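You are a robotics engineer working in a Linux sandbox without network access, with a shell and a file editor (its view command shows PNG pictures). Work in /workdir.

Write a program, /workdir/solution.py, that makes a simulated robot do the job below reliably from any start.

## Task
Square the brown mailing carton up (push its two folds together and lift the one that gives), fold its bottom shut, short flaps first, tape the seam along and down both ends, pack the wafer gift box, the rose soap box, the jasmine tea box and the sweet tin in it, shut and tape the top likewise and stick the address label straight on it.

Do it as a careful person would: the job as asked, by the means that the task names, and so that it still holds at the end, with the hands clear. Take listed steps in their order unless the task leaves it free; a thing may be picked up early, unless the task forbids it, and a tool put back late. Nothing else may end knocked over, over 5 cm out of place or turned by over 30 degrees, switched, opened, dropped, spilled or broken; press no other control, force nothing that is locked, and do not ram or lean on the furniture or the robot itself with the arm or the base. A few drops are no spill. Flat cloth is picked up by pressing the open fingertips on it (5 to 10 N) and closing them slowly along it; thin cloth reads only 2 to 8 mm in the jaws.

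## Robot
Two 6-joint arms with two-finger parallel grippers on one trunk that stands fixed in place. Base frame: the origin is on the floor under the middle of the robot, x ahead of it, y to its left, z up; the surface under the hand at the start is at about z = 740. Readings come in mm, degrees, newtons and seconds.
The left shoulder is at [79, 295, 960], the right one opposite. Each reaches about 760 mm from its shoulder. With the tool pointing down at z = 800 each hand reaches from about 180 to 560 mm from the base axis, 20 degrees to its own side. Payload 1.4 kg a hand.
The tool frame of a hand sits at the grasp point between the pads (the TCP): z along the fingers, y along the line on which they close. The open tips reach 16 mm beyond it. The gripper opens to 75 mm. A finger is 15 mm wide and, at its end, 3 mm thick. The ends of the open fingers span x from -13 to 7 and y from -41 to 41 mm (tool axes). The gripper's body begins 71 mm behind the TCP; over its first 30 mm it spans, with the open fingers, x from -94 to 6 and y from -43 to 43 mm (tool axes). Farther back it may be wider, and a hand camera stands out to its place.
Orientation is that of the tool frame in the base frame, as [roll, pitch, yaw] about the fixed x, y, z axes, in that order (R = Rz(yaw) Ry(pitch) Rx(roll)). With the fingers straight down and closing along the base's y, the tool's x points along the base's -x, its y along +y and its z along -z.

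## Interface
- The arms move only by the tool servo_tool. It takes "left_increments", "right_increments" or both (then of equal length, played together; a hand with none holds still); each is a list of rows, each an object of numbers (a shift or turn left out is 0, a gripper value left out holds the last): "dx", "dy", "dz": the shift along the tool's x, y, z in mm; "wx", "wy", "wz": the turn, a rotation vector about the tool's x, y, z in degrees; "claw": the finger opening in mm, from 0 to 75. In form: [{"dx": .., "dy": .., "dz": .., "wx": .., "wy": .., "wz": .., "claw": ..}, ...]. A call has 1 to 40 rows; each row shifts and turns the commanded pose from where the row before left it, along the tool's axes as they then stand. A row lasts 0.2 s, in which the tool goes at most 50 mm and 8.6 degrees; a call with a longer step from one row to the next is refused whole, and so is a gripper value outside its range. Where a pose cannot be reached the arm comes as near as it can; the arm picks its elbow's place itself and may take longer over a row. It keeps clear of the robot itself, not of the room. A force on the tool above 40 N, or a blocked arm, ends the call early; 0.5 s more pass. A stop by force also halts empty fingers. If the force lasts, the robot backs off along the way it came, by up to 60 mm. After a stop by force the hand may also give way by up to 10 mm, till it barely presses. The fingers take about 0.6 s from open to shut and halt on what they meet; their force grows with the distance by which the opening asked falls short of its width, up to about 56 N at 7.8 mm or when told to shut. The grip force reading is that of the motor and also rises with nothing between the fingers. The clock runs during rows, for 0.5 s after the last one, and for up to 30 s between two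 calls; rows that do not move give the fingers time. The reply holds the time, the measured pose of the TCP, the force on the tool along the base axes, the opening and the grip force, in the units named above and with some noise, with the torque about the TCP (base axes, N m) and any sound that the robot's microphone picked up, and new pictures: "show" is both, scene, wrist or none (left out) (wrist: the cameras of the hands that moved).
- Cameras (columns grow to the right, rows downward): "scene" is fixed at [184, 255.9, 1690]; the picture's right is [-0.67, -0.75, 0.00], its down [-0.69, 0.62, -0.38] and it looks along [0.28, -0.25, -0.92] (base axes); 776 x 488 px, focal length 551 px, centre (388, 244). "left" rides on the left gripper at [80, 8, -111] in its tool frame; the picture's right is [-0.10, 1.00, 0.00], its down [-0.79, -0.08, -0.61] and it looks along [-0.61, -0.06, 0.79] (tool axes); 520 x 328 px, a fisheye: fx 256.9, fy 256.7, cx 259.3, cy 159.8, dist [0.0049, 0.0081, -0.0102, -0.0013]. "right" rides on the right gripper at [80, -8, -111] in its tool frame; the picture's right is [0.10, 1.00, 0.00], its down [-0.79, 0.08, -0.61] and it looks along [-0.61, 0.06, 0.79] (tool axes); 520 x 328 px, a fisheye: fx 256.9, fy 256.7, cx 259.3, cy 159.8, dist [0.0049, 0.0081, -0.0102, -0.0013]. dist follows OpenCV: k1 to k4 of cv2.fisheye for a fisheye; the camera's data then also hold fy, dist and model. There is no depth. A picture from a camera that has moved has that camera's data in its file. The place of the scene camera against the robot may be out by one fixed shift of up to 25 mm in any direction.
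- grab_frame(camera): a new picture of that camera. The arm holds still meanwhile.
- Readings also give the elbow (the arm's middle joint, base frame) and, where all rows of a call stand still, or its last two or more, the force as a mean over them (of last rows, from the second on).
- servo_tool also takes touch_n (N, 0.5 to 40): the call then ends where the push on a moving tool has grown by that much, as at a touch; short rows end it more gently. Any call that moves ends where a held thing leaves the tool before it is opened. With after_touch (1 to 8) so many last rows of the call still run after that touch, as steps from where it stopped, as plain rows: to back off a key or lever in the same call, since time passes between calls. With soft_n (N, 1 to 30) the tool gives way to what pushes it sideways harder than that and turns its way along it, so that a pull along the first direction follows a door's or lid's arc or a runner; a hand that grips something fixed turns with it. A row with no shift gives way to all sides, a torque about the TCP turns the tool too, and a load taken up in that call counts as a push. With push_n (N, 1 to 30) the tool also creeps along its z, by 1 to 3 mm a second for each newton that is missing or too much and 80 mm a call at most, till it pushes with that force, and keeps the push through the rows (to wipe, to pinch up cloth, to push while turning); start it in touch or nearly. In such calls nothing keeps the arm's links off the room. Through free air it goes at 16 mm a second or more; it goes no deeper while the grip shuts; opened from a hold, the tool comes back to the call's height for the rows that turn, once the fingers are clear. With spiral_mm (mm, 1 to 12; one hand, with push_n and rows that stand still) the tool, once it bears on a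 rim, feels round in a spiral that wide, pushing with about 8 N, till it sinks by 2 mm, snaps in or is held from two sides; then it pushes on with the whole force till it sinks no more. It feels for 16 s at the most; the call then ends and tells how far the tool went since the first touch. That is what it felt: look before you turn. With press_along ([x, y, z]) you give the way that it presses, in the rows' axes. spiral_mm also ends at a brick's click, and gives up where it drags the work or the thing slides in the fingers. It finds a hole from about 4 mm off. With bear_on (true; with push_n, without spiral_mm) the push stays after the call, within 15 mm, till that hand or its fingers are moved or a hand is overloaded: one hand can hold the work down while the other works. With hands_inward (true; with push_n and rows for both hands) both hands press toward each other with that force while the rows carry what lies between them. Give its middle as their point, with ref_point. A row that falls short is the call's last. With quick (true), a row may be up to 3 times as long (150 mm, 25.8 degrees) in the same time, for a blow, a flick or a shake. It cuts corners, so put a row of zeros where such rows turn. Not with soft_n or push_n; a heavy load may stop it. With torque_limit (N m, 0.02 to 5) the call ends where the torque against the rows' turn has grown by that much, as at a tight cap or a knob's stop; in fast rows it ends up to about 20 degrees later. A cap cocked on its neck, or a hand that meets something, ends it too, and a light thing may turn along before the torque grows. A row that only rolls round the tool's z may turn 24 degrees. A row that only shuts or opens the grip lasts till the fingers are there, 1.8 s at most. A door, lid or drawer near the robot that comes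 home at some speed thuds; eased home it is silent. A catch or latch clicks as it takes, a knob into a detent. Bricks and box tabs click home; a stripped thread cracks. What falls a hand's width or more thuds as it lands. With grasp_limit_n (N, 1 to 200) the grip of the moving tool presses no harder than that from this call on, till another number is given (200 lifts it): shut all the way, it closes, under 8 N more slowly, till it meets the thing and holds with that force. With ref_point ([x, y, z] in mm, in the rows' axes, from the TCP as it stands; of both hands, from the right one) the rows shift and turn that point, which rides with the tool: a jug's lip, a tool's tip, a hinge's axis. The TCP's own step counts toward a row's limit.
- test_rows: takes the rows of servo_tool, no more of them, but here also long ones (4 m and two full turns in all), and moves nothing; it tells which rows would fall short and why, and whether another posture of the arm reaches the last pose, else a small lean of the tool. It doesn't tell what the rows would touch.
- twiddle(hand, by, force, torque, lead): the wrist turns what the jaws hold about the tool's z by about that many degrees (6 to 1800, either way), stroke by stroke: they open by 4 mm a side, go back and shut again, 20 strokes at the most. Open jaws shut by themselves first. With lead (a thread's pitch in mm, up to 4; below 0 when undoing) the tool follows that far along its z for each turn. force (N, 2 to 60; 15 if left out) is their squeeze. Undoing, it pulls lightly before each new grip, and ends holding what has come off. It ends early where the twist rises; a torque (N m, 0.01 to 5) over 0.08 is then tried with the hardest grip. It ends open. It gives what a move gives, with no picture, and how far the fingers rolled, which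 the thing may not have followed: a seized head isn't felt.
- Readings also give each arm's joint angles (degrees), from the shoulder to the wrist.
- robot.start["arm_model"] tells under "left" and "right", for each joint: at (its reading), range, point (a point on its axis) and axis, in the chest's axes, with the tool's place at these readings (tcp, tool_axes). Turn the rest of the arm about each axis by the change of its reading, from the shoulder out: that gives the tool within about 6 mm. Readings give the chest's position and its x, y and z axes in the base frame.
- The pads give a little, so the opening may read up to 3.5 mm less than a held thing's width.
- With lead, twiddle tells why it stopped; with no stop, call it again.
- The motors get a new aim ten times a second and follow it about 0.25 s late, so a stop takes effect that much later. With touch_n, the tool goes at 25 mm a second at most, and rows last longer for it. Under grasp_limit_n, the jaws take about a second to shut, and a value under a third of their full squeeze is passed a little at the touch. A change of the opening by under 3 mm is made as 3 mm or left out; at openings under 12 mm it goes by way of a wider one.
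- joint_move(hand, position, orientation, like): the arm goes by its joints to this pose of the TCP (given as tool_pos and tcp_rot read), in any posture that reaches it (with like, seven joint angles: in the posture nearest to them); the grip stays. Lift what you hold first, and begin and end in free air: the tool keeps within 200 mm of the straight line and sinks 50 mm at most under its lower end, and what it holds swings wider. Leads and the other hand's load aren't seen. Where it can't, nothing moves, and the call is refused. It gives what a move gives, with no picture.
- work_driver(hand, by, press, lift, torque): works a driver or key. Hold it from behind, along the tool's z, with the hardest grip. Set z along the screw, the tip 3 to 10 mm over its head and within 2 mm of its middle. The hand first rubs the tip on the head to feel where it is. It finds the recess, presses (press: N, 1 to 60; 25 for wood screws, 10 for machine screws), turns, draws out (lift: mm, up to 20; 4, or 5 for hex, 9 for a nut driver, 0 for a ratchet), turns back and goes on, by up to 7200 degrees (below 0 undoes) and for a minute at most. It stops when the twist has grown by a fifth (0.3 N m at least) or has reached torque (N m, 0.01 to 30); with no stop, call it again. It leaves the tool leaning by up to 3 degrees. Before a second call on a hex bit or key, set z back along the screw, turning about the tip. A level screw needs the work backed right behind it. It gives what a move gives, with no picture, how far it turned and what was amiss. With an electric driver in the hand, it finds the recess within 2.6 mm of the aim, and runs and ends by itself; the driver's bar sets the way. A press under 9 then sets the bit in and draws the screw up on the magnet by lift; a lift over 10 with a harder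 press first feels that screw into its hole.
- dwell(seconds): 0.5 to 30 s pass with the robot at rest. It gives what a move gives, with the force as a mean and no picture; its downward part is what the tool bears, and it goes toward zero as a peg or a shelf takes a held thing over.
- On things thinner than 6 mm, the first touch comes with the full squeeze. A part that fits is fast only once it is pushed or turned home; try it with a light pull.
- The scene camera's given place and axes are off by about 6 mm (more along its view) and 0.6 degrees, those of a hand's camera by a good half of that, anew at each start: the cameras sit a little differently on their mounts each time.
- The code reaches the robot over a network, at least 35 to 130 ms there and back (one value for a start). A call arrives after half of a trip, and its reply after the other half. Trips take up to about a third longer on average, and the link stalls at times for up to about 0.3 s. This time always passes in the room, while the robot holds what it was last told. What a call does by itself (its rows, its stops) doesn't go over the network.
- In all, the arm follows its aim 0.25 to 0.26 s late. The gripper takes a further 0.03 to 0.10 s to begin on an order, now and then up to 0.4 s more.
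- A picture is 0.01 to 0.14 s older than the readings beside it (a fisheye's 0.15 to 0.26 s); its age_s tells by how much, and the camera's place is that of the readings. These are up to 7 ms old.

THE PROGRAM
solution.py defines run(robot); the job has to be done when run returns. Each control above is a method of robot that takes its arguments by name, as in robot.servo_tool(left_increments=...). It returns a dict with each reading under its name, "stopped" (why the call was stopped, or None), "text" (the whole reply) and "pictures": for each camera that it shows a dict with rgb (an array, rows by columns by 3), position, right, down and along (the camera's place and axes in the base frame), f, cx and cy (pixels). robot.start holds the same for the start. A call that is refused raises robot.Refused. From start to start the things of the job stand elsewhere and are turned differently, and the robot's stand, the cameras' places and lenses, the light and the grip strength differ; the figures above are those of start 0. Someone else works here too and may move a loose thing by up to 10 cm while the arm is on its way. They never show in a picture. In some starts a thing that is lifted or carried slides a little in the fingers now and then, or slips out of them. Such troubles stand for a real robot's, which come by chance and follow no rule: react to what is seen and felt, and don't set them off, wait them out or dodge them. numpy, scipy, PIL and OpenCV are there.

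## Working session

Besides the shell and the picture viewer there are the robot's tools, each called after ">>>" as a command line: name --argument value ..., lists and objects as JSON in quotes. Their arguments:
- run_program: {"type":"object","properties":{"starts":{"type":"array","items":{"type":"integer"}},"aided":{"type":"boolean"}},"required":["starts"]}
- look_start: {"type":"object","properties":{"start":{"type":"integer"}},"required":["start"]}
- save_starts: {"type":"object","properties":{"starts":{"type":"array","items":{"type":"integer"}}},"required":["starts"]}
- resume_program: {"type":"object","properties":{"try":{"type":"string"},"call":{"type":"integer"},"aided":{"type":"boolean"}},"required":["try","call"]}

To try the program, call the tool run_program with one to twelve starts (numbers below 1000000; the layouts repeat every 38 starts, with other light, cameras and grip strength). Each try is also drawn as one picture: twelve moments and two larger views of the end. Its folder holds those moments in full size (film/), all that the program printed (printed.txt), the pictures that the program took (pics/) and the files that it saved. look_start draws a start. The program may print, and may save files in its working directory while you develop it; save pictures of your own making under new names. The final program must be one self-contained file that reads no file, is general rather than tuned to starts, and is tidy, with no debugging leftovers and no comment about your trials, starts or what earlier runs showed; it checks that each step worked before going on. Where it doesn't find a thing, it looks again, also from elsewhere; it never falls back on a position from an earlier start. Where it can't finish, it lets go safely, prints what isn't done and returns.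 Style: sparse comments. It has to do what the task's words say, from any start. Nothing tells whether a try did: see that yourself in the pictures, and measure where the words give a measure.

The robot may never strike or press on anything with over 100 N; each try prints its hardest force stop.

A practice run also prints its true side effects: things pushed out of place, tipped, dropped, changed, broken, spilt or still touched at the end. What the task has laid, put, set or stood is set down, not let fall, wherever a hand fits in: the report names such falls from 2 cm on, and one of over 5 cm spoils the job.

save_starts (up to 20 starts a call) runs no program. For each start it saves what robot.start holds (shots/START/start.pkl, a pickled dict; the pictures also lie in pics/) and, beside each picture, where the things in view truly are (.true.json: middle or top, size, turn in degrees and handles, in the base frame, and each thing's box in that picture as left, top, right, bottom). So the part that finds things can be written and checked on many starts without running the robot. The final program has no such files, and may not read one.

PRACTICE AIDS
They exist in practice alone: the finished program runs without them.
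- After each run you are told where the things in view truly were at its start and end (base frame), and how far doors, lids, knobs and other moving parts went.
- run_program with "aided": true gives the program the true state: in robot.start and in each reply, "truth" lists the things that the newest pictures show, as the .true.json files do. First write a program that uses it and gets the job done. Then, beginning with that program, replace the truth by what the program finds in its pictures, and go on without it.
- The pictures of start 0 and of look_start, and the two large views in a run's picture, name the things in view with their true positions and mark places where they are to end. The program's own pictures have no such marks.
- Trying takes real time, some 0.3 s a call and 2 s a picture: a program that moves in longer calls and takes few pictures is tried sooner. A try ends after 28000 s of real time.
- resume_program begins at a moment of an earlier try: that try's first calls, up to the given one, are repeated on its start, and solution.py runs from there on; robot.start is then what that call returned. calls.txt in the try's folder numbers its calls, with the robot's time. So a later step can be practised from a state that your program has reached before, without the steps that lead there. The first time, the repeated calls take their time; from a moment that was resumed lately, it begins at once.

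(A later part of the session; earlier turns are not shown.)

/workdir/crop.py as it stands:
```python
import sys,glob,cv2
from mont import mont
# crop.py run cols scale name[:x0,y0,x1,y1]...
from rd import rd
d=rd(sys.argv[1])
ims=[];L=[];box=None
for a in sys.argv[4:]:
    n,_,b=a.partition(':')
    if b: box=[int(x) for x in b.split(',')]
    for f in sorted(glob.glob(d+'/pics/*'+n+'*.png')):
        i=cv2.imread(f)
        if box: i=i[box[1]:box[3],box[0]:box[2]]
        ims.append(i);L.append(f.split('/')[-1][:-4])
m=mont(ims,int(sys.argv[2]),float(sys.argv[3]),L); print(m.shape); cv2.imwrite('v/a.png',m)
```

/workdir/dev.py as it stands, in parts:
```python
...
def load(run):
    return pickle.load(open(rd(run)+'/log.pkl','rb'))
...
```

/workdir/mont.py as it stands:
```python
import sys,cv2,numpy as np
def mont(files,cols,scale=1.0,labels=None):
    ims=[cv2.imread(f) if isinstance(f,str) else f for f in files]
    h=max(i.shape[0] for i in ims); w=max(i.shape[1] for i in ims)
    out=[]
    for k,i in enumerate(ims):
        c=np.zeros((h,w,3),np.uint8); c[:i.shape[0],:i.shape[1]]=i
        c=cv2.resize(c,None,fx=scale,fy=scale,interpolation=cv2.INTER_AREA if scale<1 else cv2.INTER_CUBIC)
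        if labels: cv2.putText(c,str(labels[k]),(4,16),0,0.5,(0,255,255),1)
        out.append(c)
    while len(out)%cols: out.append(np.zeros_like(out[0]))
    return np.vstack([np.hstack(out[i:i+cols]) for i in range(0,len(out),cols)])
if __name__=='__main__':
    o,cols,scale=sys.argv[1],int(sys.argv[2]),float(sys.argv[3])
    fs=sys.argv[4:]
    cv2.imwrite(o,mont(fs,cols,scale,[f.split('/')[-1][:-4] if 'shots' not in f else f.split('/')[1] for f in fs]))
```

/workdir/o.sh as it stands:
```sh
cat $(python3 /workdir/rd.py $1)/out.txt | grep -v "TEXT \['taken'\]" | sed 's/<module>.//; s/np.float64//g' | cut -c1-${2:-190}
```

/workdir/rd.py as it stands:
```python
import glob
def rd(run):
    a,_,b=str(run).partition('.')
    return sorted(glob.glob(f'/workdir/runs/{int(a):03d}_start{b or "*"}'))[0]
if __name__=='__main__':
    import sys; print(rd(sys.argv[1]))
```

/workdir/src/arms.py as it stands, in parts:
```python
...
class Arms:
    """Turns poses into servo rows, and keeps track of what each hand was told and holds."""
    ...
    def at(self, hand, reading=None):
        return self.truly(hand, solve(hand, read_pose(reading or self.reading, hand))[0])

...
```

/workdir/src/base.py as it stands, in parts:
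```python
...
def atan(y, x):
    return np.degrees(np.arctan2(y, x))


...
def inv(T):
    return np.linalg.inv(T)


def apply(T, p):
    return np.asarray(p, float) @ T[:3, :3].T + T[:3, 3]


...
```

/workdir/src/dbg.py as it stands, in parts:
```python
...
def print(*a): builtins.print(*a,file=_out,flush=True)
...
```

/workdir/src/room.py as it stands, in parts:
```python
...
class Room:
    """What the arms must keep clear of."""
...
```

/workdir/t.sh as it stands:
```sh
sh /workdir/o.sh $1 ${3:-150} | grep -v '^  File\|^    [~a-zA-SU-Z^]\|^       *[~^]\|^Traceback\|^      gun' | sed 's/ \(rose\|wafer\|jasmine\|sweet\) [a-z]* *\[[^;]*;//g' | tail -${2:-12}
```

>>> run_program --starts '[5,6,18,27,29,32]' --aided true

```text
start 5: the program ran to its end; ended at 420 s after 228 calls; force stops 0; side effects: none; picture: runs/058_start5/film.png
truly, at the start (base frame, mm): brown mailing carton middle [435.0, 128.0, 742.0], turned -81.0 degrees; wafer gift box middle [289.0, 255.0, 757.0], turned -162.0 degrees; brown mailing carton inside top [391.0, 121.0, 818.0], turned -81.0 degrees; rose soap box middle [657.0, -80.0, 755.0], turned 24.0 degrees; jasmine tea box middle [636.0, 124.0, 759.0], turned -113.0 degrees; sweet tin middle [696.0, 37.0, 757.0], turned -152.0 degrees; address label middle [326.0, 369.0, 815.0], turned -81.0 degrees; label feeder middle [351.0, 373.0, 777.0], turned -81.0 degrees; brown mailing carton left bottom flap middle [346.0, 145.0, 748.0], turned to 0.0 degrees (shut 90.0, open 0.0); brown mailing carton left wall middle [430.0, 158.0, 748.0], turned to 2.0 degrees (shut 90.0, open 0.0); brown mailing carton front bottom flap middle [347.0, 114.0, 742.0], turned to 0.0 degrees (shut 90.0, open 0.0); brown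 mailing carton left top flap middle [514.0, 171.0, 748.0], turned to 0.0 degrees (shut 90.0, open 0.0); red tape gun middle [514.0, -275.0, 769.0], turned 19.0 degrees; brown mailing carton front top flap middle [523.0, 142.0, 742.0], turned to 0.0 degrees (shut 90.0, open 0.0); brown mailing carton back bottom flap middle [371.0, -34.0, 751.0], turned to 0.0 degrees (shut 90.0, open 0.0); brown mailing carton back wall middle [459.0, -20.0, 751.0], turned to 178.0 degrees (shut 90.0, open 0.0)
truly, at the end (base frame, mm): brown mailing carton middle [347.0, -95.0, 792.0], turned 123.0 degrees; wafer gift box middle [288.0, 257.0, 757.0], turned -153.0 degrees; brown mailing carton inside top [411.0, -53.0, 748.0], turned 123.0 degrees; rose soap box middle [657.0, -80.0, 755.0], turned 24.0 degrees; jasmine tea box middle [636.0, 124.0, 759.0], turned -113.0 degrees; sweet tin middle [696.0, 37.0, 757.0], turned -152.0 degrees; address label middle [326.0, 369.0, 815.0], turned -81.0 degrees; label feeder middle [351.0, 373.0, 777.0], turned -81.0 degrees; brown mailing carton right wall middle [353.0, 37.0, 792.0], turned to 89.8 degrees (shut 90.0, open 0.0); brown mailing carton right top flap middle [353.0, 37.0, 877.0], turned to 0.0 degrees (shut 90.0, open 0.0); brown mailing carton right bottom flap middle [374.0, 5.0, 746.0], turned to 90.0 degrees (shut 90.0, open 0.0); brown mailing carton back wall middle [476.0, -11.0, 792.0], turned to 90.2 degrees (shut 90.0, open 0.0); brown mailing carton back top flap middle [477.0, -10.0, 881.0], turned to -3.3 degrees (shut 90.0, open 0.0); brown mailing carton back bottom flap middle [443.0, -32.0, 742.0], turned to 90.3 degrees (shut 90.0, open 0.0); brown mailing carton front bottom flap middle [379.0, -74.0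, 742.0], turned to 90.3 degrees (shut 90.0, open 0.0); brown mailing carton front top flap middle [347.0, -94.0, 881.0], turned to 1.1 degrees (shut 90.0, open 0.0)
truly, parts that move: brown mailing carton left bottom flap turns from 90 (shut) to 0 (open) degrees: 0 at the start, 0 to 145.3 on the way, 90 at the end; brown mailing carton left wall turns from 90 (shut) to 0 (open) degrees: 2 at the start, 2 to 135 on the way, 89.8 at the end; brown mailing carton front bottom flap turns from 90 (shut) to 0 (open) degrees: 0 at the start, 0 to 90.3 on the way, 90.3 at the end; brown mailing carton left top flap turns from 90 (shut) to 0 (open) degrees: 0 at the start, 0 to 4.6 on the way, 1.3 at the end; brown mailing carton front top flap turns from 90 (shut) to 0 (open) degrees: 0 at the start, 0 to 9.1 on the way, 1.1 at the end; brown mailing carton back bottom flap turns from 90 (shut) to 0 (open) degrees: 0 at the start, -25.9 to 90.3 on the way, 90.3 at the end; brown mailing carton back wall turns from 90 (shut) to 0 (open) degrees: 178 at the start, 45 to 178 on the way, 90.2 at the end; brown mailing carton back top flap turns from 90 (shut) to 0 (open) degrees: 0 at the start, -18.3 to 4 on the way, -3.3 at the end

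start 6: the program ran to its end; ended at 204 s after 107 calls; force stops 0; side effects: parcel back bottom is still touched; parcel front bottom is still touched; picture: runs/058_start6/film.png
truly, at the start (base frame, mm): brown mailing carton middle [457.0, 31.0, 742.0], turned -99.0 degrees; wafer gift box middle [629.0, 241.0, 757.0], turned 99.0 degrees; brown mailing carton inside top [413.0, 38.0, 818.0], turned -99.0 degrees; rose soap box middle [648.0, -42.0, 755.0], turned 106.0 degrees; jasmine tea box middle [652.0, 75.0, 759.0], turned -7.0 degrees; sweet tin middle [621.0, -165.0, 757.0], turned -126.0 degrees; address label middle [407.0, 268.0, 815.0], turned -96.0 degrees; red tape gun middle [514.0, -357.0, 769.0], turned 20.0 degrees; label feeder middle [433.0, 266.0, 777.0], turned -96.0 degrees; brown mailing carton right bottom flap middle [344.0, -133.0, 744.0], turned to -0.0 degrees (shut 90.0, open 0.0); brown mailing carton right wall middle [428.0, -147.0, 744.0], turned to 2.0 degrees (shut 90.0, open 0.0); brown mailing carton back bottom flap middle [345.0, -103.0, 751.0], turned to 0.0 degrees (shut 90.0, open 0.0); brown mailing carton back wall middle [433.0, -117.0, 751.0], turned to 178.0 degrees (shut 90.0, open 0.0)
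truly, at the end (base frame, mm): brown mailing carton middle [331.0, -71.0, 866.0], turned -70.0 degrees; wafer gift box middle [629.0, 241.0, 757.0], turned 99.0 degrees; brown mailing carton inside top [403.0, -45.0, 911.0], turned -70.0 degrees; rose soap box middle [648.0, -42.0, 755.0], turned 106.0 degrees; jasmine tea box middle [652.0, 75.0, 759.0], turned -7.0 degrees; sweet tin middle [621.0, -165.0, 757.0], turned -126.0 degrees; address label middle [407.0, 268.0, 815.0], turned -96.0 degrees; brown mailing carton left bottom flap middle [380.0, 19.0, 914.0], turned to 89.0 degrees (shut 90.0, open 0.0); brown mailing carton back bottom flap middle [442.0, -32.0, 929.0], turned to 72.3 degrees (shut 90.0, open 0.0); brown mailing carton front bottom flap middle [366.0, -58.0, 925.0], turned to 78.0 degrees (shut 90.0, open 0.0); brown mailing carton left wall middle [368.0, 55.0, 866.0], turned to 89.5 degrees (shut 90.0, open 0.0); red tape gun middle [501.0, -321.0, 769.0], turned 78.0 degrees; brown mailing carton back wall middle [476.0, -20.0, 866.0], turned to 90.5 degrees (shut 90.0, open 0.0); brown mailing carton right bottom flap middle [427.0, -110.0, 914.0], turned to 88.8 degrees (shut 90.0, open 0.0); brown mailing carton left top flap middle [368.0, 55.0, 782.0], turned to -0.0 degrees (shut 90.0, open 0.0); brown mailing carton right wall middle [439.0, -146.0, 866.0], turned to 89.5 degrees (shut 90.0, open 0.0)
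truly, parts that move: brown mailing carton right bottom flap turns from 90 (shut) to 0 (open) degrees: -0 at the start, -0.7 to 146.2 on the way, 88.8 at the end; brown mailing carton right wall turns from 90 (shut) to 0 (open) degrees: 2 at the start, 2 to 135 on the way, 89.5 at the end; brown mailing carton back bottom flap turns from 90 (shut) to 0 (open) degrees: 0 at the start, -27.1 to 90.3 on the way, 72.3 at the end; brown mailing carton back wall turns from 90 (shut) to 0 (open) degrees: 178 at the start, 45 to 178 on the way, 90.5 at the end; brown mailing carton left bottom flap turns from 90 (shut) to 0 (open) degrees: 0 at the start, -0.4 to 144.8 on the way, 89 at the end; brown mailing carton front bottom flap turns from 90 (shut) to 0 (open) degrees: 0 at the start, 0 to 90.3 on the way, 78 at the end; brown mailing carton left wall turns from 90 (shut) to 0 (open) degrees: 2 at the start, 2 to 135 on the way, 89.5 at the end; brown mailing carton back top flap turns from 90 (shut) to 0 (open) degrees: 0 at the start, 0 to 1.4 on the way, 0.2 at the end

start 18: the program ran to its end; ended at 800 s after 432 calls; force stops 0; side effects: parcel back top is still touched; pc gun is still touched; picture: runs/058_start18/film.png
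truly, at the start (base frame, mm): brown mailing carton middle [451.0, -43.0, 742.0], turned -88.0 degrees; wafer gift box middle [659.0, 250.0, 757.0], turned -124.0 degrees; brown mailing carton inside top [407.0, -44.0, 818.0], turned -88.0 degrees; rose soap box middle [683.0, -125.0, 755.0], turned 46.0 degrees; jasmine tea box middle [709.0, 78.0, 759.0], turned -91.0 degrees; sweet tin middle [655.0, -288.0, 757.0], turned 108.0 degrees; address label middle [442.0, 243.0, 815.0], turned -100.0 degrees; red tape gun middle [537.0, -476.0, 769.0], turned 2.0 degrees; label feeder middle [468.0, 239.0, 777.0], turned -100.0 degrees; brown mailing carton right bottom flap middle [371.0, -226.0, 744.0], turned to -0.0 degrees (shut 90.0, open 0.0); brown mailing carton back bottom flap middle [367.0, -196.0, 751.0], turned to 0.0 degrees (shut 90.0, open 0.0); brown mailing carton right wall middle [456.0, -223.0, 744.0], turned to 2.0 degrees (shut 90.0, open 0.0); brown mailing carton back wall middle [455.0, -193.0, 751.0], turned to 178.0 degrees (shut 90.0, open 0.0)
truly, at the end (base frame, mm): brown mailing carton middle [504.0, -22.0, 792.0], turned -69.0 degrees; jasmine tea box middle [445.0, 14.0, 766.0], turned -71.0 degrees; sweet tin middle [485.0, -79.0, 765.0], turned 104.0 degrees; address label middle [442.0, 243.0, 815.0], turned -100.0 degrees; brown mailing carton left top flap middle [409.0, 14.0, 839.0], turned to 90.0 degrees (shut 90.0, open 0.0); brown mailing carton left wall middle [394.0, 50.0, 792.0], turned to 89.4 degrees (shut 90.0, open 0.0); red tape gun middle [511.0, -266.0, 1086.0], turned 107.0 degrees; brown mailing carton back top flap middle [397.0, -65.0, 843.0], turned to 90.3 degrees (shut 90.0, open 0.0); brown mailing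 carton front top flap middle [483.0, -30.0, 873.0], turned to 37.3 degrees (shut 90.0, open 0.0); brown mailing carton back wall middle [361.0, -78.0, 792.0], turned to 90.6 degrees (shut 90.0, open 0.0); brown mailing carton right top flap middle [457.0, -114.0, 839.0], turned to 90.0 degrees (shut 90.0, open 0.0); brown mailing carton front bottom flap middle [469.0, -35.0, 742.0], turned to 90.0 degrees (shut 90.0, open 0.0); brown mailing carton right wall middle [471.0, -150.0, 792.0], turned to 89.4 degrees (shut 90.0, open 0.0); label feeder middle [468.0, 239.0, 777.0], turned -100.0 degrees
truly, parts that move: brown mailing carton right bottom flap turns from 90 (shut) to 0 (open) degrees: -0 at the start, -0 to 147.5 on the way, 89.8 at the end; brown mailing carton back bottom flap turns from 90 (shut) to 0 (open) degrees: 0 at the start, -18.3 to 90.3 on the way, 90 at the end; brown mailing carton right wall turns from 90 (shut) to 0 (open) degrees: 2 at the start, 2 to 135 on the way, 89.4 at the end; brown mailing carton back wall turns from 90 (shut) to 0 (open) degrees: 178 at the start, 45 to 178 on the way, 90.6 at the end; brown mailing carton front bottom flap turns from 90 (shut) to 0 (open) degrees: 0 at the start, 0 to 90.3 on the way, 90 at the end; brown mailing carton left bottom flap turns from 90 (shut) to 0 (open) degrees: 0 at the start, 0 to 144.6 on the way, 89.8 at the end; brown mailing carton left wall turns from 90 (shut) to 0 (open) degrees: 2 at the start, 2 to 135 on the way, 89.4 at the end; brown mailing carton back top flap turns from 90 (shut) to 0 (open) degrees: 0 at the start, -18.9 to 90.3 on the way, 90.3 at the end

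start 27: the program ran to its end; ended at 693 s after 412 calls; force stops 0; side effects: none; picture: runs/058_start27/film.png
truly, at the start (base frame, mm): brown mailing carton middle [393.0, -112.0, 742.0], turned -87.0 degrees; wafer gift box middle [608.0, 229.0, 757.0], turned 62.0 degrees; brown mailing carton inside top [349.0, -114.0, 818.0], turned -87.0 degrees; rose soap box middle [608.0, -177.0, 755.0], turned 175.0 degrees; jasmine tea box middle [591.0, -55.0, 759.0], turned -50.0 degrees; sweet tin middle [630.0, -274.0, 757.0], turned 178.0 degrees; address label middle [343.0, 267.0, 815.0], turned -98.0 degrees; brown mailing carton back bottom flap middle [312.0, -266.0, 751.0], turned to 0.0 degrees (shut 90.0, open 0.0); brown mailing carton back wall middle [401.0, -262.0, 751.0], turned to 178.0 degrees (shut 90.0, open 0.0); brown mailing carton front bottom flap middle [305.0, -117.0, 742.0], turned to 0.0 degrees (shut 90.0, open 0.0); brown mailing carton left bottom flap middle [307.0, -86.0, 748.0], turned to 0.0 degrees (shut 90.0, open 0.0); label feeder middle [368.0, 263.0, 777.0], turned -98.0 degrees; brown mailing carton back top flap middle [489.0, -258.0, 751.0], turned to 0.0 degrees (shut 90.0, open 0.0); brown mailing carton left wall middle [392.0, -82.0, 748.0], turned to 2.0 degrees (shut 90.0, open 0.0); brown mailing carton front top flap middle [482.0, -108.0, 742.0], turned to 0.0 degrees (shut 90.0, open 0.0); brown mailing carton left top flap middle [477.0, -78.0, 748.0], turned to 0.0 degrees (shut 90.0, open 0.0)
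truly, at the end (base frame, mm): brown mailing carton middle [477.0, -16.0, 792.0], turned -60.0 degrees; wafer gift box middle [403.0, -113.0, 764.0], turned 117.0 degrees; brown mailing carton inside top [411.0, -54.0, 748.0], turned -60.0 degrees; rose soap box middle [358.0, -16.0, 762.0], turned -66.0 degrees; jasmine tea box middle [415.0, 11.0, 766.0], turned -60.0 degrees; sweet tin middle [630.0, -274.0, 757.0], turned 178.0 degrees; address label middle [343.0, 267.0, 815.0], turned -98.0 degrees; label feeder middle [368.0, 263.0, 777.0], turned -98.0 degrees; red tape gun middle [429.0, -472.0, 769.0], turned 31.0 degrees; brown mailing carton right top flap middle [465.0, -148.0, 877.0], turned to 0.4 degrees (shut 90.0, open 0.0); brown mailing carton back top flap middle [343.0, -98.0, 881.0], turned to -4.2 degrees (shut 90.0, open 0.0); brown mailing carton right wall middle [465.0, -148.0, 792.0], turned to 88.6 degrees (shut 90.0, open 0.0); brown mailing carton back wall middle [346.0, -96.0, 792.0], turned to 91.4 degrees (shut 90.0, open 0.0); brown mailing carton left top flap middle [358.0, 36.0, 877.0], turned to 0.8 degrees (shut 90.0, open 0.0); brown mailing carton right bottom flap middle [445.0, -116.0, 746.0], turned to 89.9 degrees (shut 90.0, open 0.0); yellow t-shirt middle [580.0, 628.0, 762.0], its own corners (two of the hem, then the upper outer ends) [[530.0, 605.0, 743.0], [584.0, 634.0, 742.0], [613.0, 566.0, 741.0], [537.0, 743.0, 741.0]], the middle of its top edge [626.0, 663.0, 742.0], 22% lying open
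truly, parts that move: brown mailing carton back bottom flap turns from 90 (shut) to 0 (open) degrees: 0 at the start, -28.6 to 90.3 on the way, 90.2 at the end; brown mailing carton back wall turns from 90 (shut) to 0 (open) degrees: 178 at the start, 45 to 178 on the way, 91.4 at the end; brown mailing carton front bottom flap turns from 90 (shut) to 0 (open) degrees: 0 at the start, 0 to 90.3 on the way, 90.2 at the end; brown mailing carton left bottom flap turns from 90 (shut) to 0 (open) degrees: 0 at the start, 0 to 145 on the way, 89.9 at the end; brown mailing carton back top flap turns from 90 (shut) to 0 (open) degrees: 0 at the start, -19.8 to 2.3 on the way, -4.2 at the end; brown mailing carton left wall turns from 90 (shut) to 0 (open) degrees: 2 at the start, 2 to 135 on the way, 88.6 at the end; brown mailing carton front top flap turns from 90 (shut) to 0 (open) degrees: 0 at the start, -0.1 to 5.2 on the way, 1.2 at the end; brown mailing carton left top flap turns from 90 (shut) to 0 (open) degrees: 0 at the start, 0 to 4.2 on the way, 0.8 at the end

start 29: the program ran to its end; ended at 306 s after 156 calls; force stops 0; side effects: none; picture: runs/058_start29/film.png
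truly, at the start (base frame, mm): brown mailing carton middle [459.0, -44.0, 742.0], turned -95.0 degrees; wafer gift box middle [689.0, 221.0, 757.0], turned -36.0 degrees; brown mailing carton inside top [415.0, -40.0, 818.0], turned -95.0 degrees; rose soap box middle [647.0, -58.0, 755.0], turned -37.0 degrees; jasmine tea box middle [654.0, 109.0, 759.0], turned -11.0 degrees; sweet tin middle [629.0, -300.0, 757.0], turned 24.0 degrees; address label middle [413.0, 216.0, 815.0], turned -95.0 degrees; brown mailing carton back bottom flap middle [356.0, -185.0, 751.0], turned to 0.0 degrees (shut 90.0, open 0.0); brown mailing carton back wall middle [445.0, -194.0, 751.0], turned to 178.0 degrees (shut 90.0, open 0.0); brown mailing carton front bottom flap middle [371.0, -36.0, 742.0], turned to 0.0 degrees (shut 90.0, open 0.0); brown mailing carton left bottom flap middle [377.0, -6.0, 748.0], turned to 0.0 degrees (shut 90.0, open 0.0); brown mailing carton back top flap middle [533.0, -202.0, 751.0], turned to 0.0 degrees (shut 90.0, open 0.0); brown mailing carton left wall middle [462.0, -14.0, 748.0], turned to 2.0 degrees (shut 90.0, open 0.0); brown mailing carton front top flap middle [547.0, -53.0, 742.0], turned to 0.0 degrees (shut 90.0, open 0.0); brown mailing carton left top flap middle [546.0, -22.0, 748.0], turned to 0.0 degrees (shut 90.0, open 0.0); red tape gun middle [434.0, -455.0, 769.0], turned 5.0 degrees
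truly, at the end (base frame, mm): brown mailing carton middle [473.0, 39.0, 866.0], turned 112.0 degrees; wafer gift box middle [689.0, 221.0, 757.0], turned -36.0 degrees; brown mailing carton inside top [401.0, 11.0, 911.0], turned 112.0 degrees; rose soap box middle [647.0, -58.0, 755.0], turned -37.0 degrees; jasmine tea box middle [654.0, 109.0, 759.0], turned -11.0 degrees; sweet tin middle [629.0, -300.0, 757.0], turned 24.0 degrees; address label middle [413.0, 216.0, 815.0], turned -95.0 degrees; brown mailing carton left bottom flap middle [427.0, -52.0, 913.0], turned to 90.0 degrees (shut 90.0, open 0.0); brown mailing carton left wall middle [441.0, -87.0, 866.0], turned to 88.8 degrees (shut 90.0, open 0.0); label feeder middle [439.0, 214.0, 777.0], turned -95.0 degrees; brown mailing carton back bottom flap middle [364.0, -1.0, 917.0], turned to 90.3 degrees (shut 90.0, open 0.0); brown mailing carton front bottom flap middle [437.0, 25.0, 917.0], turned to 90.3 degrees (shut 90.0, open 0.0); brown mailing carton right wall middle [361.0, 111.0, 866.0], turned to 88.8 degrees (shut 90.0, open 0.0); red tape gun middle [446.0, -425.0, 793.0], turned 80.0 degrees; brown mailing carton right bottom flap middle [375.0, 75.0, 913.0], turned to 90.0 degrees (shut 90.0, open 0.0); brown mailing carton back wall middle [329.0, -15.0, 866.0], turned to 91.2 degrees (shut 90.0, open 0.0)
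truly, parts that move: brown mailing carton back bottom flap turns from 90 (shut) to 0 (open) degrees: 0 at the start, -16.8 to 90.3 on the way, 90.3 at the end; brown mailing carton back wall turns from 90 (shut) to 0 (open) degrees: 178 at the start, 45 to 178 on the way, 91.2 at the end; brown mailing carton front bottom flap turns from 90 (shut) to 0 (open) degrees: 0 at the start, 0 to 90.3 on the way, 90.3 at the end; brown mailing carton left bottom flap turns from 90 (shut) to 0 (open) degrees: 0 at the start, 0 to 145.1 on the way, 90 at the end; brown mailing carton back top flap turns from 90 (shut) to 0 (open) degrees: 0 at the start, 0 to 1.3 on the way, 1.2 at the end; brown mailing carton left wall turns from 90 (shut) to 0 (open) degrees: 2 at the start, 2 to 135 on the way, 88.8 at the end; brown mailing carton front top flap turns from 90 (shut) to 0 (open) degrees: 0 at the start, 0 to 6.8 on the way, 0.7 at the end; brown mailing carton left top flap turns from 90 (shut) to 0 (open) degrees: 0 at the start, 0 to 5.3 on the way, 1.2 at the end

start 32: the program ran to its end; ended at 506 s after 266 calls; force stops 0; side effects: none; picture: runs/058_start32/film.png
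truly, at the start (base frame, mm): wafer gift box middle [616.0, 277.0, 757.0], turned -63.0 degrees; brown mailing carton inside top [350.0, 62.0, 818.0], turned -90.0 degrees; rose soap box middle [606.0, 22.0, 755.0], turned -172.0 degrees; jasmine tea box middle [590.0, -148.0, 759.0], turned 50.0 degrees; sweet tin middle [579.0, -304.0, 757.0], turned -100.0 degrees; address label middle [353.0, 292.0, 815.0], turned -86.0 degrees; brown mailing carton left bottom flap middle [310.0, 92.0, 748.0], turned to 0.0 degrees (shut 90.0, open 0.0); red tape gun middle [431.0, -402.0, 769.0], turned -4.0 degrees; label feeder middle [379.0, 294.0, 777.0], turned -86.0 degrees; brown mailing carton front bottom flap middle [306.0, 62.0, 742.0], turned to 0.0 degrees (shut 90.0, open 0.0); brown mailing carton left wall middle [395.0, 92.0, 748.0], turned to 2.0 degrees (shut 90.0, open 0.0); brown mailing carton left top flap middle [480.0, 93.0, 748.0], turned to 0.0 degrees (shut 90.0, open 0.0); brown mailing carton front top flap middle [484.0, 63.0, 742.0], turned to 0.0 degrees (shut 90.0, open 0.0); brown mailing carton back bottom flap middle [307.0, -88.0, 751.0], turned to 0.0 degrees (shut 90.0, open 0.0); brown mailing carton back wall middle [396.0, -88.0, 751.0], turned to 178.0 degrees (shut 90.0, open 0.0); brown mailing carton right bottom flap middle [311.0, -118.0, 744.0], turned to -0.0 degrees (shut 90.0, open 0.0)
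truly, at the end (base frame, mm): brown mailing carton middle [345.0, -90.0, 792.0], turned 123.0 degrees; wafer gift box middle [407.0, 5.0, 764.0], turned 121.0 degrees; brown mailing carton inside top [410.0, -49.0, 748.0], turned 123.0 degrees; rose soap box middle [310.0, -247.0, 755.0], turned 123.0 degrees; jasmine tea box middle [590.0, -148.0, 759.0], turned 50.0 degrees; sweet tin middle [579.0, -304.0, 757.0], turned -100.0 degrees; address label middle [353.0, 292.0, 815.0], turned -86.0 degrees; red tape gun middle [370.0, -374.0, 769.0], turned 36.0 degrees; brown mailing carton front top flap middle [346.0, -90.0, 881.0], turned to 1.2 degrees (shut 90.0, open 0.0); brown mailing carton front bottom flap middle [377.0, -69.0, 742.0], turned to 90.3 degrees (shut 90.0, open 0.0); brown mailing carton left wall middle [469.0, -140.0, 792.0], turned to 91.1 degrees (shut 90.0, open 0.0); brown mailing carton left bottom flap middle [448.0, -107.0, 746.0], turned to 90.0 degrees (shut 90.0, open 0.0); brown mailing carton left top flap middle [468.0, -139.0, 877.0], turned to 0.9 degrees (shut 90.0, open 0.0); brown mailing carton back bottom flap middle [444.0, -30.0, 742.0], turned to 90.3 degrees (shut 90.0, open 0.0); brown mailing carton right bottom flap middle [373.0, 8.0, 746.0], turned to 90.0 degrees (shut 90.0, open 0.0); brown mailing carton right wall middle [353.0, 40.0, 792.0], turned to 91.1 degrees (shut 90.0, open 0.0)
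truly, parts that move: brown mailing carton left bottom flap turns from 90 (shut) to 0 (open) degrees: 0 at the start, 0 to 144.4 on the way, 90 at the end; brown mailing carton front bottom flap turns from 90 (shut) to 0 (open) degrees: 0 at the start, 0 to 90.3 on the way, 90.3 at the end; brown mailing carton left wall turns from 90 (shut) to 0 (open) degrees: 2 at the start, 2 to 135 on the way, 91.1 at the end; brown mailing carton left top flap turns from 90 (shut) to 0 (open) degrees: 0 at the start, 0 to 5.9 on the way, 0.9 at the end; brown mailing carton front top flap turns from 90 (shut) to 0 (open) degrees: 0 at the start, -0.1 to 7.9 on the way, 1.2 at the end; brown mailing carton back bottom flap turns from 90 (shut) to 0 (open) degrees: 0 at the start, -27 to 90.3 on the way, 90.3 at the end; brown mailing carton back wall turns from 90 (shut) to 0 (open) degrees: 178 at the start, 45 to 178 on the way, 88.9 at the end; brown mailing carton right bottom flap turns from 90 (shut) to 0 (open) degrees: -0 at the start, -0 to 146.2 on the way, 90 at the end
```

```bash
cd /workdir; for s in 5 6 27 29 32; do echo "--- $s"; sh t.sh 58.$s 9 170; done; echo --- 18; sh t.sh 58.18 42 170
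```

```text
--- 5
   chose set the wafer gift box down 8.8 T(340,175,740,0) (199, 0.2s)
#225 take_good/pick l t 414.5 [288 249 815] e [-4  0 -1] F [-1.2  0.3  1.5] op 75.0
#226 pick/settle l t 415.9 [286 249 773] e [-7  1 -1] F [ 0.2 -0.6  0.7] op 75.0
#227 pick/grip l t 417.9 [284 250 772] e [-8  2 -2] F [-0.2 -0.1  0.2] op 55.9
#228 take_good/pick l t 420.3 [284 250 814] e [ -9   2 -20] F [-1.7  0.4 -0.5] op 25.1
  TEXT ['stopped in row 3 (left hand): the held thing left the tool; the commanded pose is now the measured one']
<run_path>.Trouble: stopped in row 3 (left hand): the held thing left the tool; the commanded pose is now the measured one

=== end at call 228
--- 6
#103 take_gun/pick r t 198.5 [ 490 -374  815] e [-2 -6  3] F [-0.3 -0.7  1. ] op 55.8
#104 pick/settle r t 199.9 [ 491 -376  772] e [-1 -7  2] F [ 2.9 -1.6 -0.9] op 55.8
#105 pick/settle r t 200.9 [ 489 -373  769] e [-1 -6  2] F [ 0.8 -0.5  0.1] op 55.8
#106 pick/grip r t 201.9 [ 489 -373  767] e [-1 -6  0] F [-0.4  0.1  0.1] op 22.0
#107 take_gun/pick r t 204.3 [ 494 -367  843] e [ 2  1 13] F [-0.3 -0.9 -0.5] op 0.0
  TEXT ['stopped in row 5 (right hand): the held thing left the tool; the commanded pose is now the measured one']
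<run_path>.Slipped: something slipped out of the right hand

=== end at call 107
--- 27
#408 look/travel l t 688.7 [295 412 985] e [ 5 -8  0] F [1.1 0.5 0.4] op 75.0
#409 look/travel r t 692.7 [ 286 -431  980] e [ -4 -11  -5] F [ 1.1 -1.1 -0.4] op 75.0
    T btf=-4 bw=91 ltf=0 rbf=89 rtf=0 rw=88 c inside [411 -54 748] -60.0 ; jasmine  [415  11 766] -60.0
    T btf=-4 bw=91 ltf=0 rbf=89 rtf=0 rw=88 c inside [411 -54 748] -60.0 ; jasmine  [415  11 766] -60.0
    T btf=-4 bw=91 ltf=0 rbf=89 rtf=0 rw=88 c inside [411 -54 748] -60.0 ; jasmine  [415  11 766] -60.0
   sweet tin [(88, 1.0, 95)]
<run_path>.Trouble: the sweet tin cannot be gripped

=== end at call 412 (no readings)
--- 29
#152 pick/settle r t 296.7 [ 424 -480  770] e [-8 12  0] F [-0.1 -0.1 -0.3] op 56.0
#153 pick/settle r t 297.8 [ 422 -480  765] e [-9 12  0] F [ 1.1 -1.4 -0.4] op 56.0
#154 pick/grip r t 298.9 [ 424 -479  765] e [-7 12 -1] F [ 0.7 -0.8  0.2] op 21.8
#155 take_gun/pick r t 300.5 [ 423 -479  824] e [-9 14 -6] F [ 0.3 -1.3 -4.7] op 21.8
#156 tape/travel r t 305.7 [ 464 -243 1120] e [22 -3 30] F [ 1.2 -0.8 -1.3] op 0.0
  TEXT ['heard: thud', 'stopped in row 23 (right hand): the held thing left the tool; the commanded pose is now the measured one']
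<run_path>.Slipped: something slipped out of the right hand

=== end at call 156
--- 32
#262 put/settle l t 500.9 [ 298 -241  788] e [-2 -4 12] F [ 0.3 -0.4 -0.4] op 53.1
#263 put/settle l t 501.9 [ 297 -244  787] e [ 2 -7 18] F [ 1.5 -0.8  3.3] op 52.9
#264 put/settle l t 502.9 [ 296 -243  787] e [  5 -10  22] F [0.4 0.1 3.5] op 52.9
#265 bring_near/put l t 504.1 [ 296 -244  785] e [  5 -10  30] F [-0.4 -0.7  5.1] op 52.9
#266 put/grip l t 505.5 [ 297 -244  786] e [  6 -10  31] F [-0.1  0.4  0.2] op 74.8
  TEXT ["left hand out of reach, approached as far as the arm can: row 1 (row 1: the arm can't take that pose from this posture; short by 0.0 mm and 3.0 degrees)"]
<run_path>.Trouble: a pose was out of reach

=== end at call 266
--- 18
    T bbf=90 btf=-3 bw=90 lw=89 rbf=89 rtf=82 rw=89 c inside [433 -49 748] -69.0 ; jasmine  [446  14 76
    T bbf=90 btf=-3 bw=90 lw=89 rbf=89 rtf=82 rw=89 c inside [433 -49 748] -69.0 ; jasmine  [446  14 76
   carton [(918, 0.86, 139)]
   chose fold the long flaps 7.5 (60 50 5) (2, 0.0s)
#401 fold_long/travel l t 738.2 [478  41 962] e [-1 -3  5] F [-2.1  0.9 -0.2] op 49.9
#402 steps/fold_long l t 739.5 [477  40 917] e [-1 -3  5] F [ 0.  -0.5  1.2] op 49.9
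#403 fold_long/grip l t 740.7 [478  40 916] e [ 0 -4  5] F [0.1 0.4 0.8] op 2.5
#404 fold_long/travel r t 743.4 [395 -60 957] e [-1  6  0] F [ 3.5  2.  -0.1] op 75.0
#405 steps/fold_long r t 745.0 [391 -60 851] e [1 9 7] F [-0.7  0.8  1.6] op 75.0
    T bbf=90 btf=-3 bw=90 ftf=1 ltf=95 lw=89 rtf=99 rw=89
#407 steps/fold_long l t 747.7 [439  26 902] e [ 16 -18  36] F [2.8 0.3 4.7] op 2.5
    T bbf=90 btf=-3 bw=90 ftf=35 ltf=95 lw=89 rtf=99 rw=89
#409 steps/fold_long r t 749.4 [395 -64 954] e [-1  3 -3] F [ 0.1 -0.6 -0.6] op 75.0
#410 fold_long/travel r t 752.6 [354 -77 956] e [-3  4 -1] F [ 1.   0.9 -0.3] op 49.9
#411 steps/fold_long r t 753.9 [354 -78 914] e [-2  4  2] F [0.4 0.  1. ] op 49.9
    T bbf=90 btf=-3 bw=90 fbf=90 ftf=35 ltf=86 lw=89 rtf=84 rw=89 sweet
#413 steps/fold_long r t 755.3 [362 -74 914] e [-6  3 -1] F [-1.6 -0.6 -0.3] op 30.0
#414 steps/fold_long l t 759.6 [419  19 879] e [ 2 -7 15] F [-1.  2.  3.] op 2.5
#414 steps/fold_long r t 759.6 [404 -58 864] e [10 24 34] F [1.  0.8 8.3] op 29.8
    T btf=90 bw=90 ftf=61 ltf=90 lw=89 rtf=90 rw=89
#416 steps/fold_long l t 762.2 [390   8 866] e [ 36 -28  43] F [-0.7 -0.1  6. ] op 31.6
#417 steps/fold_long l t 768.1 [393  15 858] e [ 37 -46  61] F [-2.4  0.5 14.2] op 31.3
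#418 steps/fold_long r t 770.5 [ 436 -134  925] e [-4  2  0] F [-4.1  0.1 -0.9] op 30.0
    T btf=90 bw=90 fbf=90 ftf=39 ltf=90 lw=89 rtf=90 rw=89
=== 20 fold_long ['top'] done at call 419 (no readings)
#420 pick/travel r t 778.0 [ 537 -498  850] e [-1  0  5] F [-2.   1.3  0. ] op 74.5
    T btf=90 bw=90 fbf=90 ftf=39 ltf=90 lw=89 rtf=90 rw=89
    T bbf=90 btf=90 bw=90 fbf=90 ftf=39 ltf=90 lw=89 rtf=90 rw=89
   gun [(164, 0.82, 44)]
#423 take_gun/pick r t 779.4 [ 536 -502  820] e [ 1 -1  8] F [ 0.8 -1.2 -0.1] op 55.6
#424 pick/settle r t 780.9 [ 536 -502  777] e [ 1 -2  7] F [0.  0.3 0.6] op 55.6
#425 pick/settle r t 781.9 [ 535 -504  771] e [ 1 -2  6] F [-0.3 -0.8  0.2] op 55.6
#426 pick/grip r t 783.2 [ 535 -505  770] e [ 1 -3  5] F [ 0.9 -0.3  0.3] op 21.8
#427 take_gun/pick r t 784.9 [ 536 -503  829] e [ 1 -2 -1] F [-0.7  0.  -4.8] op 21.8
#428 tack/travel r t 790.2 [ 473 -156 1104] e [0 8 8] F [ 2.8  0.4 -1.6] op 21.8
#429 tack/roll r t 793.7 [ 469 -158 1056] e [18 15 62] F [-1.8 -0.8  3.4] op 21.8
#430 tack/roll r t 796.2 [ 446  -94 1056] e [19 14 61] F [-1.2 -2.   2. ] op 21.8
#431 cut/roll r t 798.4 [ 489 -204 1149] e [-1  6  9] F [-1.6 -0.2 -5.7] op 21.8
#432 cut/roll r t 799.7 [ 509 -260 1148] e [-2  7  7] F [-1.6  0.7 -4.2] op 21.8
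<run_path>.Trouble: the tape did not take

=== end at call 432
```

```bash
cd /workdir; ls runs/058_start29/film runs/057_start0/film; cat > /tmp/e.py <<'E'
import cv2,glob
from mont import mont
ims=[]
for r in ('058_start29','057_start0'):
    for f in sorted(glob.glob(f'runs/{r}/film/*'))[-2:]:
        i=cv2.imread(f); print(f,i.shape); ims.append(cv2.resize(i,(640,int(640*i.shape[0]/i.shape[1]))))
cv2.imwrite('v/a.png',mont(ims,2,1,['']*4))
E
python3 - < /tmp/e.py
```

```text
runs/057_start0/film:
00_0s.png
01_28s.png
02_46s.png
03_75s.png
04_100s.png
05_122s.png
06_152s.png
07_176s.png
08_200s.png
09_242s.png
10_288s.png
11_325s.png

runs/058_start29/film:
00_0s.png
01_27s.png
02_40s.png
03_65s.png
04_86s.png
05_107s.png
06_140s.png
07_160s.png
08_184s.png
09_235s.png
10_270s.png
11_306s.png
runs/058_start29/film/10_270s.png (400, 640, 3)
runs/058_start29/film/11_306s.png (400, 640, 3)
runs/057_start0/film/10_288s.png (400, 640, 3)
runs/057_start0/film/11_325s.png (400, 640, 3)
```

View /workdir/v/a.png

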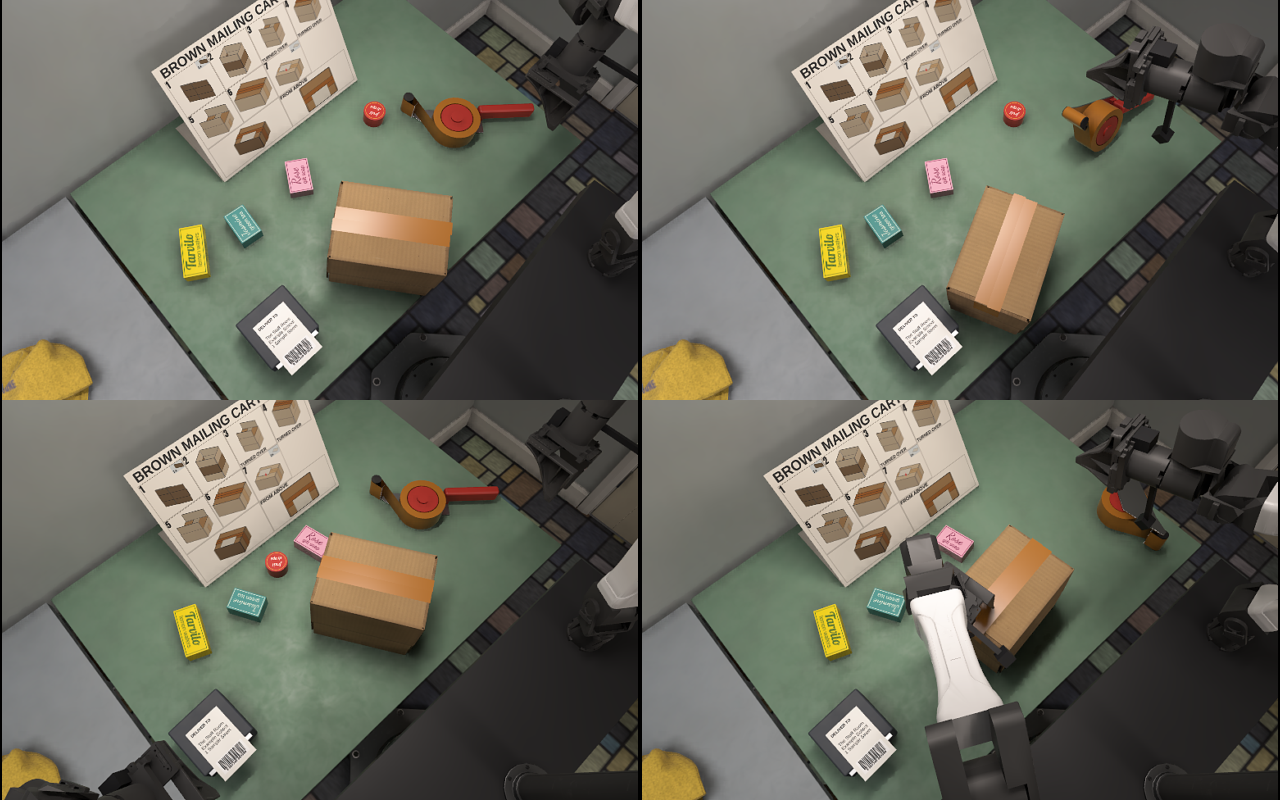

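```bash
cd /workdir
cat > /tmp/e.py <<'E'
from dev import *
import re
for run in ('58.18','58.5','58.6','58.27','58.29','58.32'):
    L=load(run); T=open(rd(run)+'/out.txt').read()
    ks=[int(m) for m in re.findall(r'^#(\d+) \S*fold_long\S* l',T,re.M)]
    out=[]
    for k in ks:
        st=L[k].get('state')
        class R: start=L[k]
        a=Arms(R,Room()); a.flaws=st['arms']['flaws']; S=st['eyes']['places']['carton']
        P=inv(S)@a.at('left'); op=L[k]['left_opening']
        f=[apply(P,(-2,s*op/2,16)) for s in(1,-1)]; f.sort(key=lambda p:-p[0])
        out.append('%d %s r%d'%(k,np.int_(f[0]),atan(-P[0,2],-P[2,2])))
    print(run,' | '.join(out[2:7])); 
    if len(out)>7: print('  top',' | '.join(out[9:]))
E
python3 - < /tmp/e.py; python3 crop.py 58.18 3 1.3 41:270,130,590,400
```

```text
58.18 72 [ 80  60 239] r0 | 76 [ 44  60 226] r-35 | 83 [ 24  60 207] r-61 | 85 [  9  62 196] r-15 | 86 [ 14  63 181] r0
  top 403 [ 78  60 166] r0 | 407 [ 43  60 153] r-35 | 414 [ 24  59 134] r-61 | 416 [  2  60 120] r-13 | 417 [  4  66 107] r3
58.5 95 [ 76  60 240] r0 | 99 [ 41  59 227] r-35 | 106 [ 21  59 207] r-60 | 108 [  4  63 191] r-14 | 109 [ 12  65 180] r0
58.6 83 [ 78  60 240] r0 | 87 [ 41  60 227] r-35 | 94 [ 22  59 207] r-60 | 96 [  8  63 193] r-14 | 97 [ 14  64 181] r0
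58.27 81 [ 76  58 239] r0 | 85 [ 41  60 228] r-35 | 92 [ 22  58 209] r-61 | 94 [  9  60 195] r-15 | 95 [ 13  63 182] r0
58.29 73 [ 77  60 239] r0 | 77 [ 41  60 226] r-35 | 84 [ 23  59 207] r-61 | 86 [  7  62 193] r-14 | 87 [ 12  64 181] r1
58.32 81 [ 79  58 237] r0 | 85 [ 43  59 224] r-35 | 92 [ 23  60 204] r-60 | 94 [  7  66 192] r-14 | 95 [ 12  66 179] r1
(702, 1248, 3)
```

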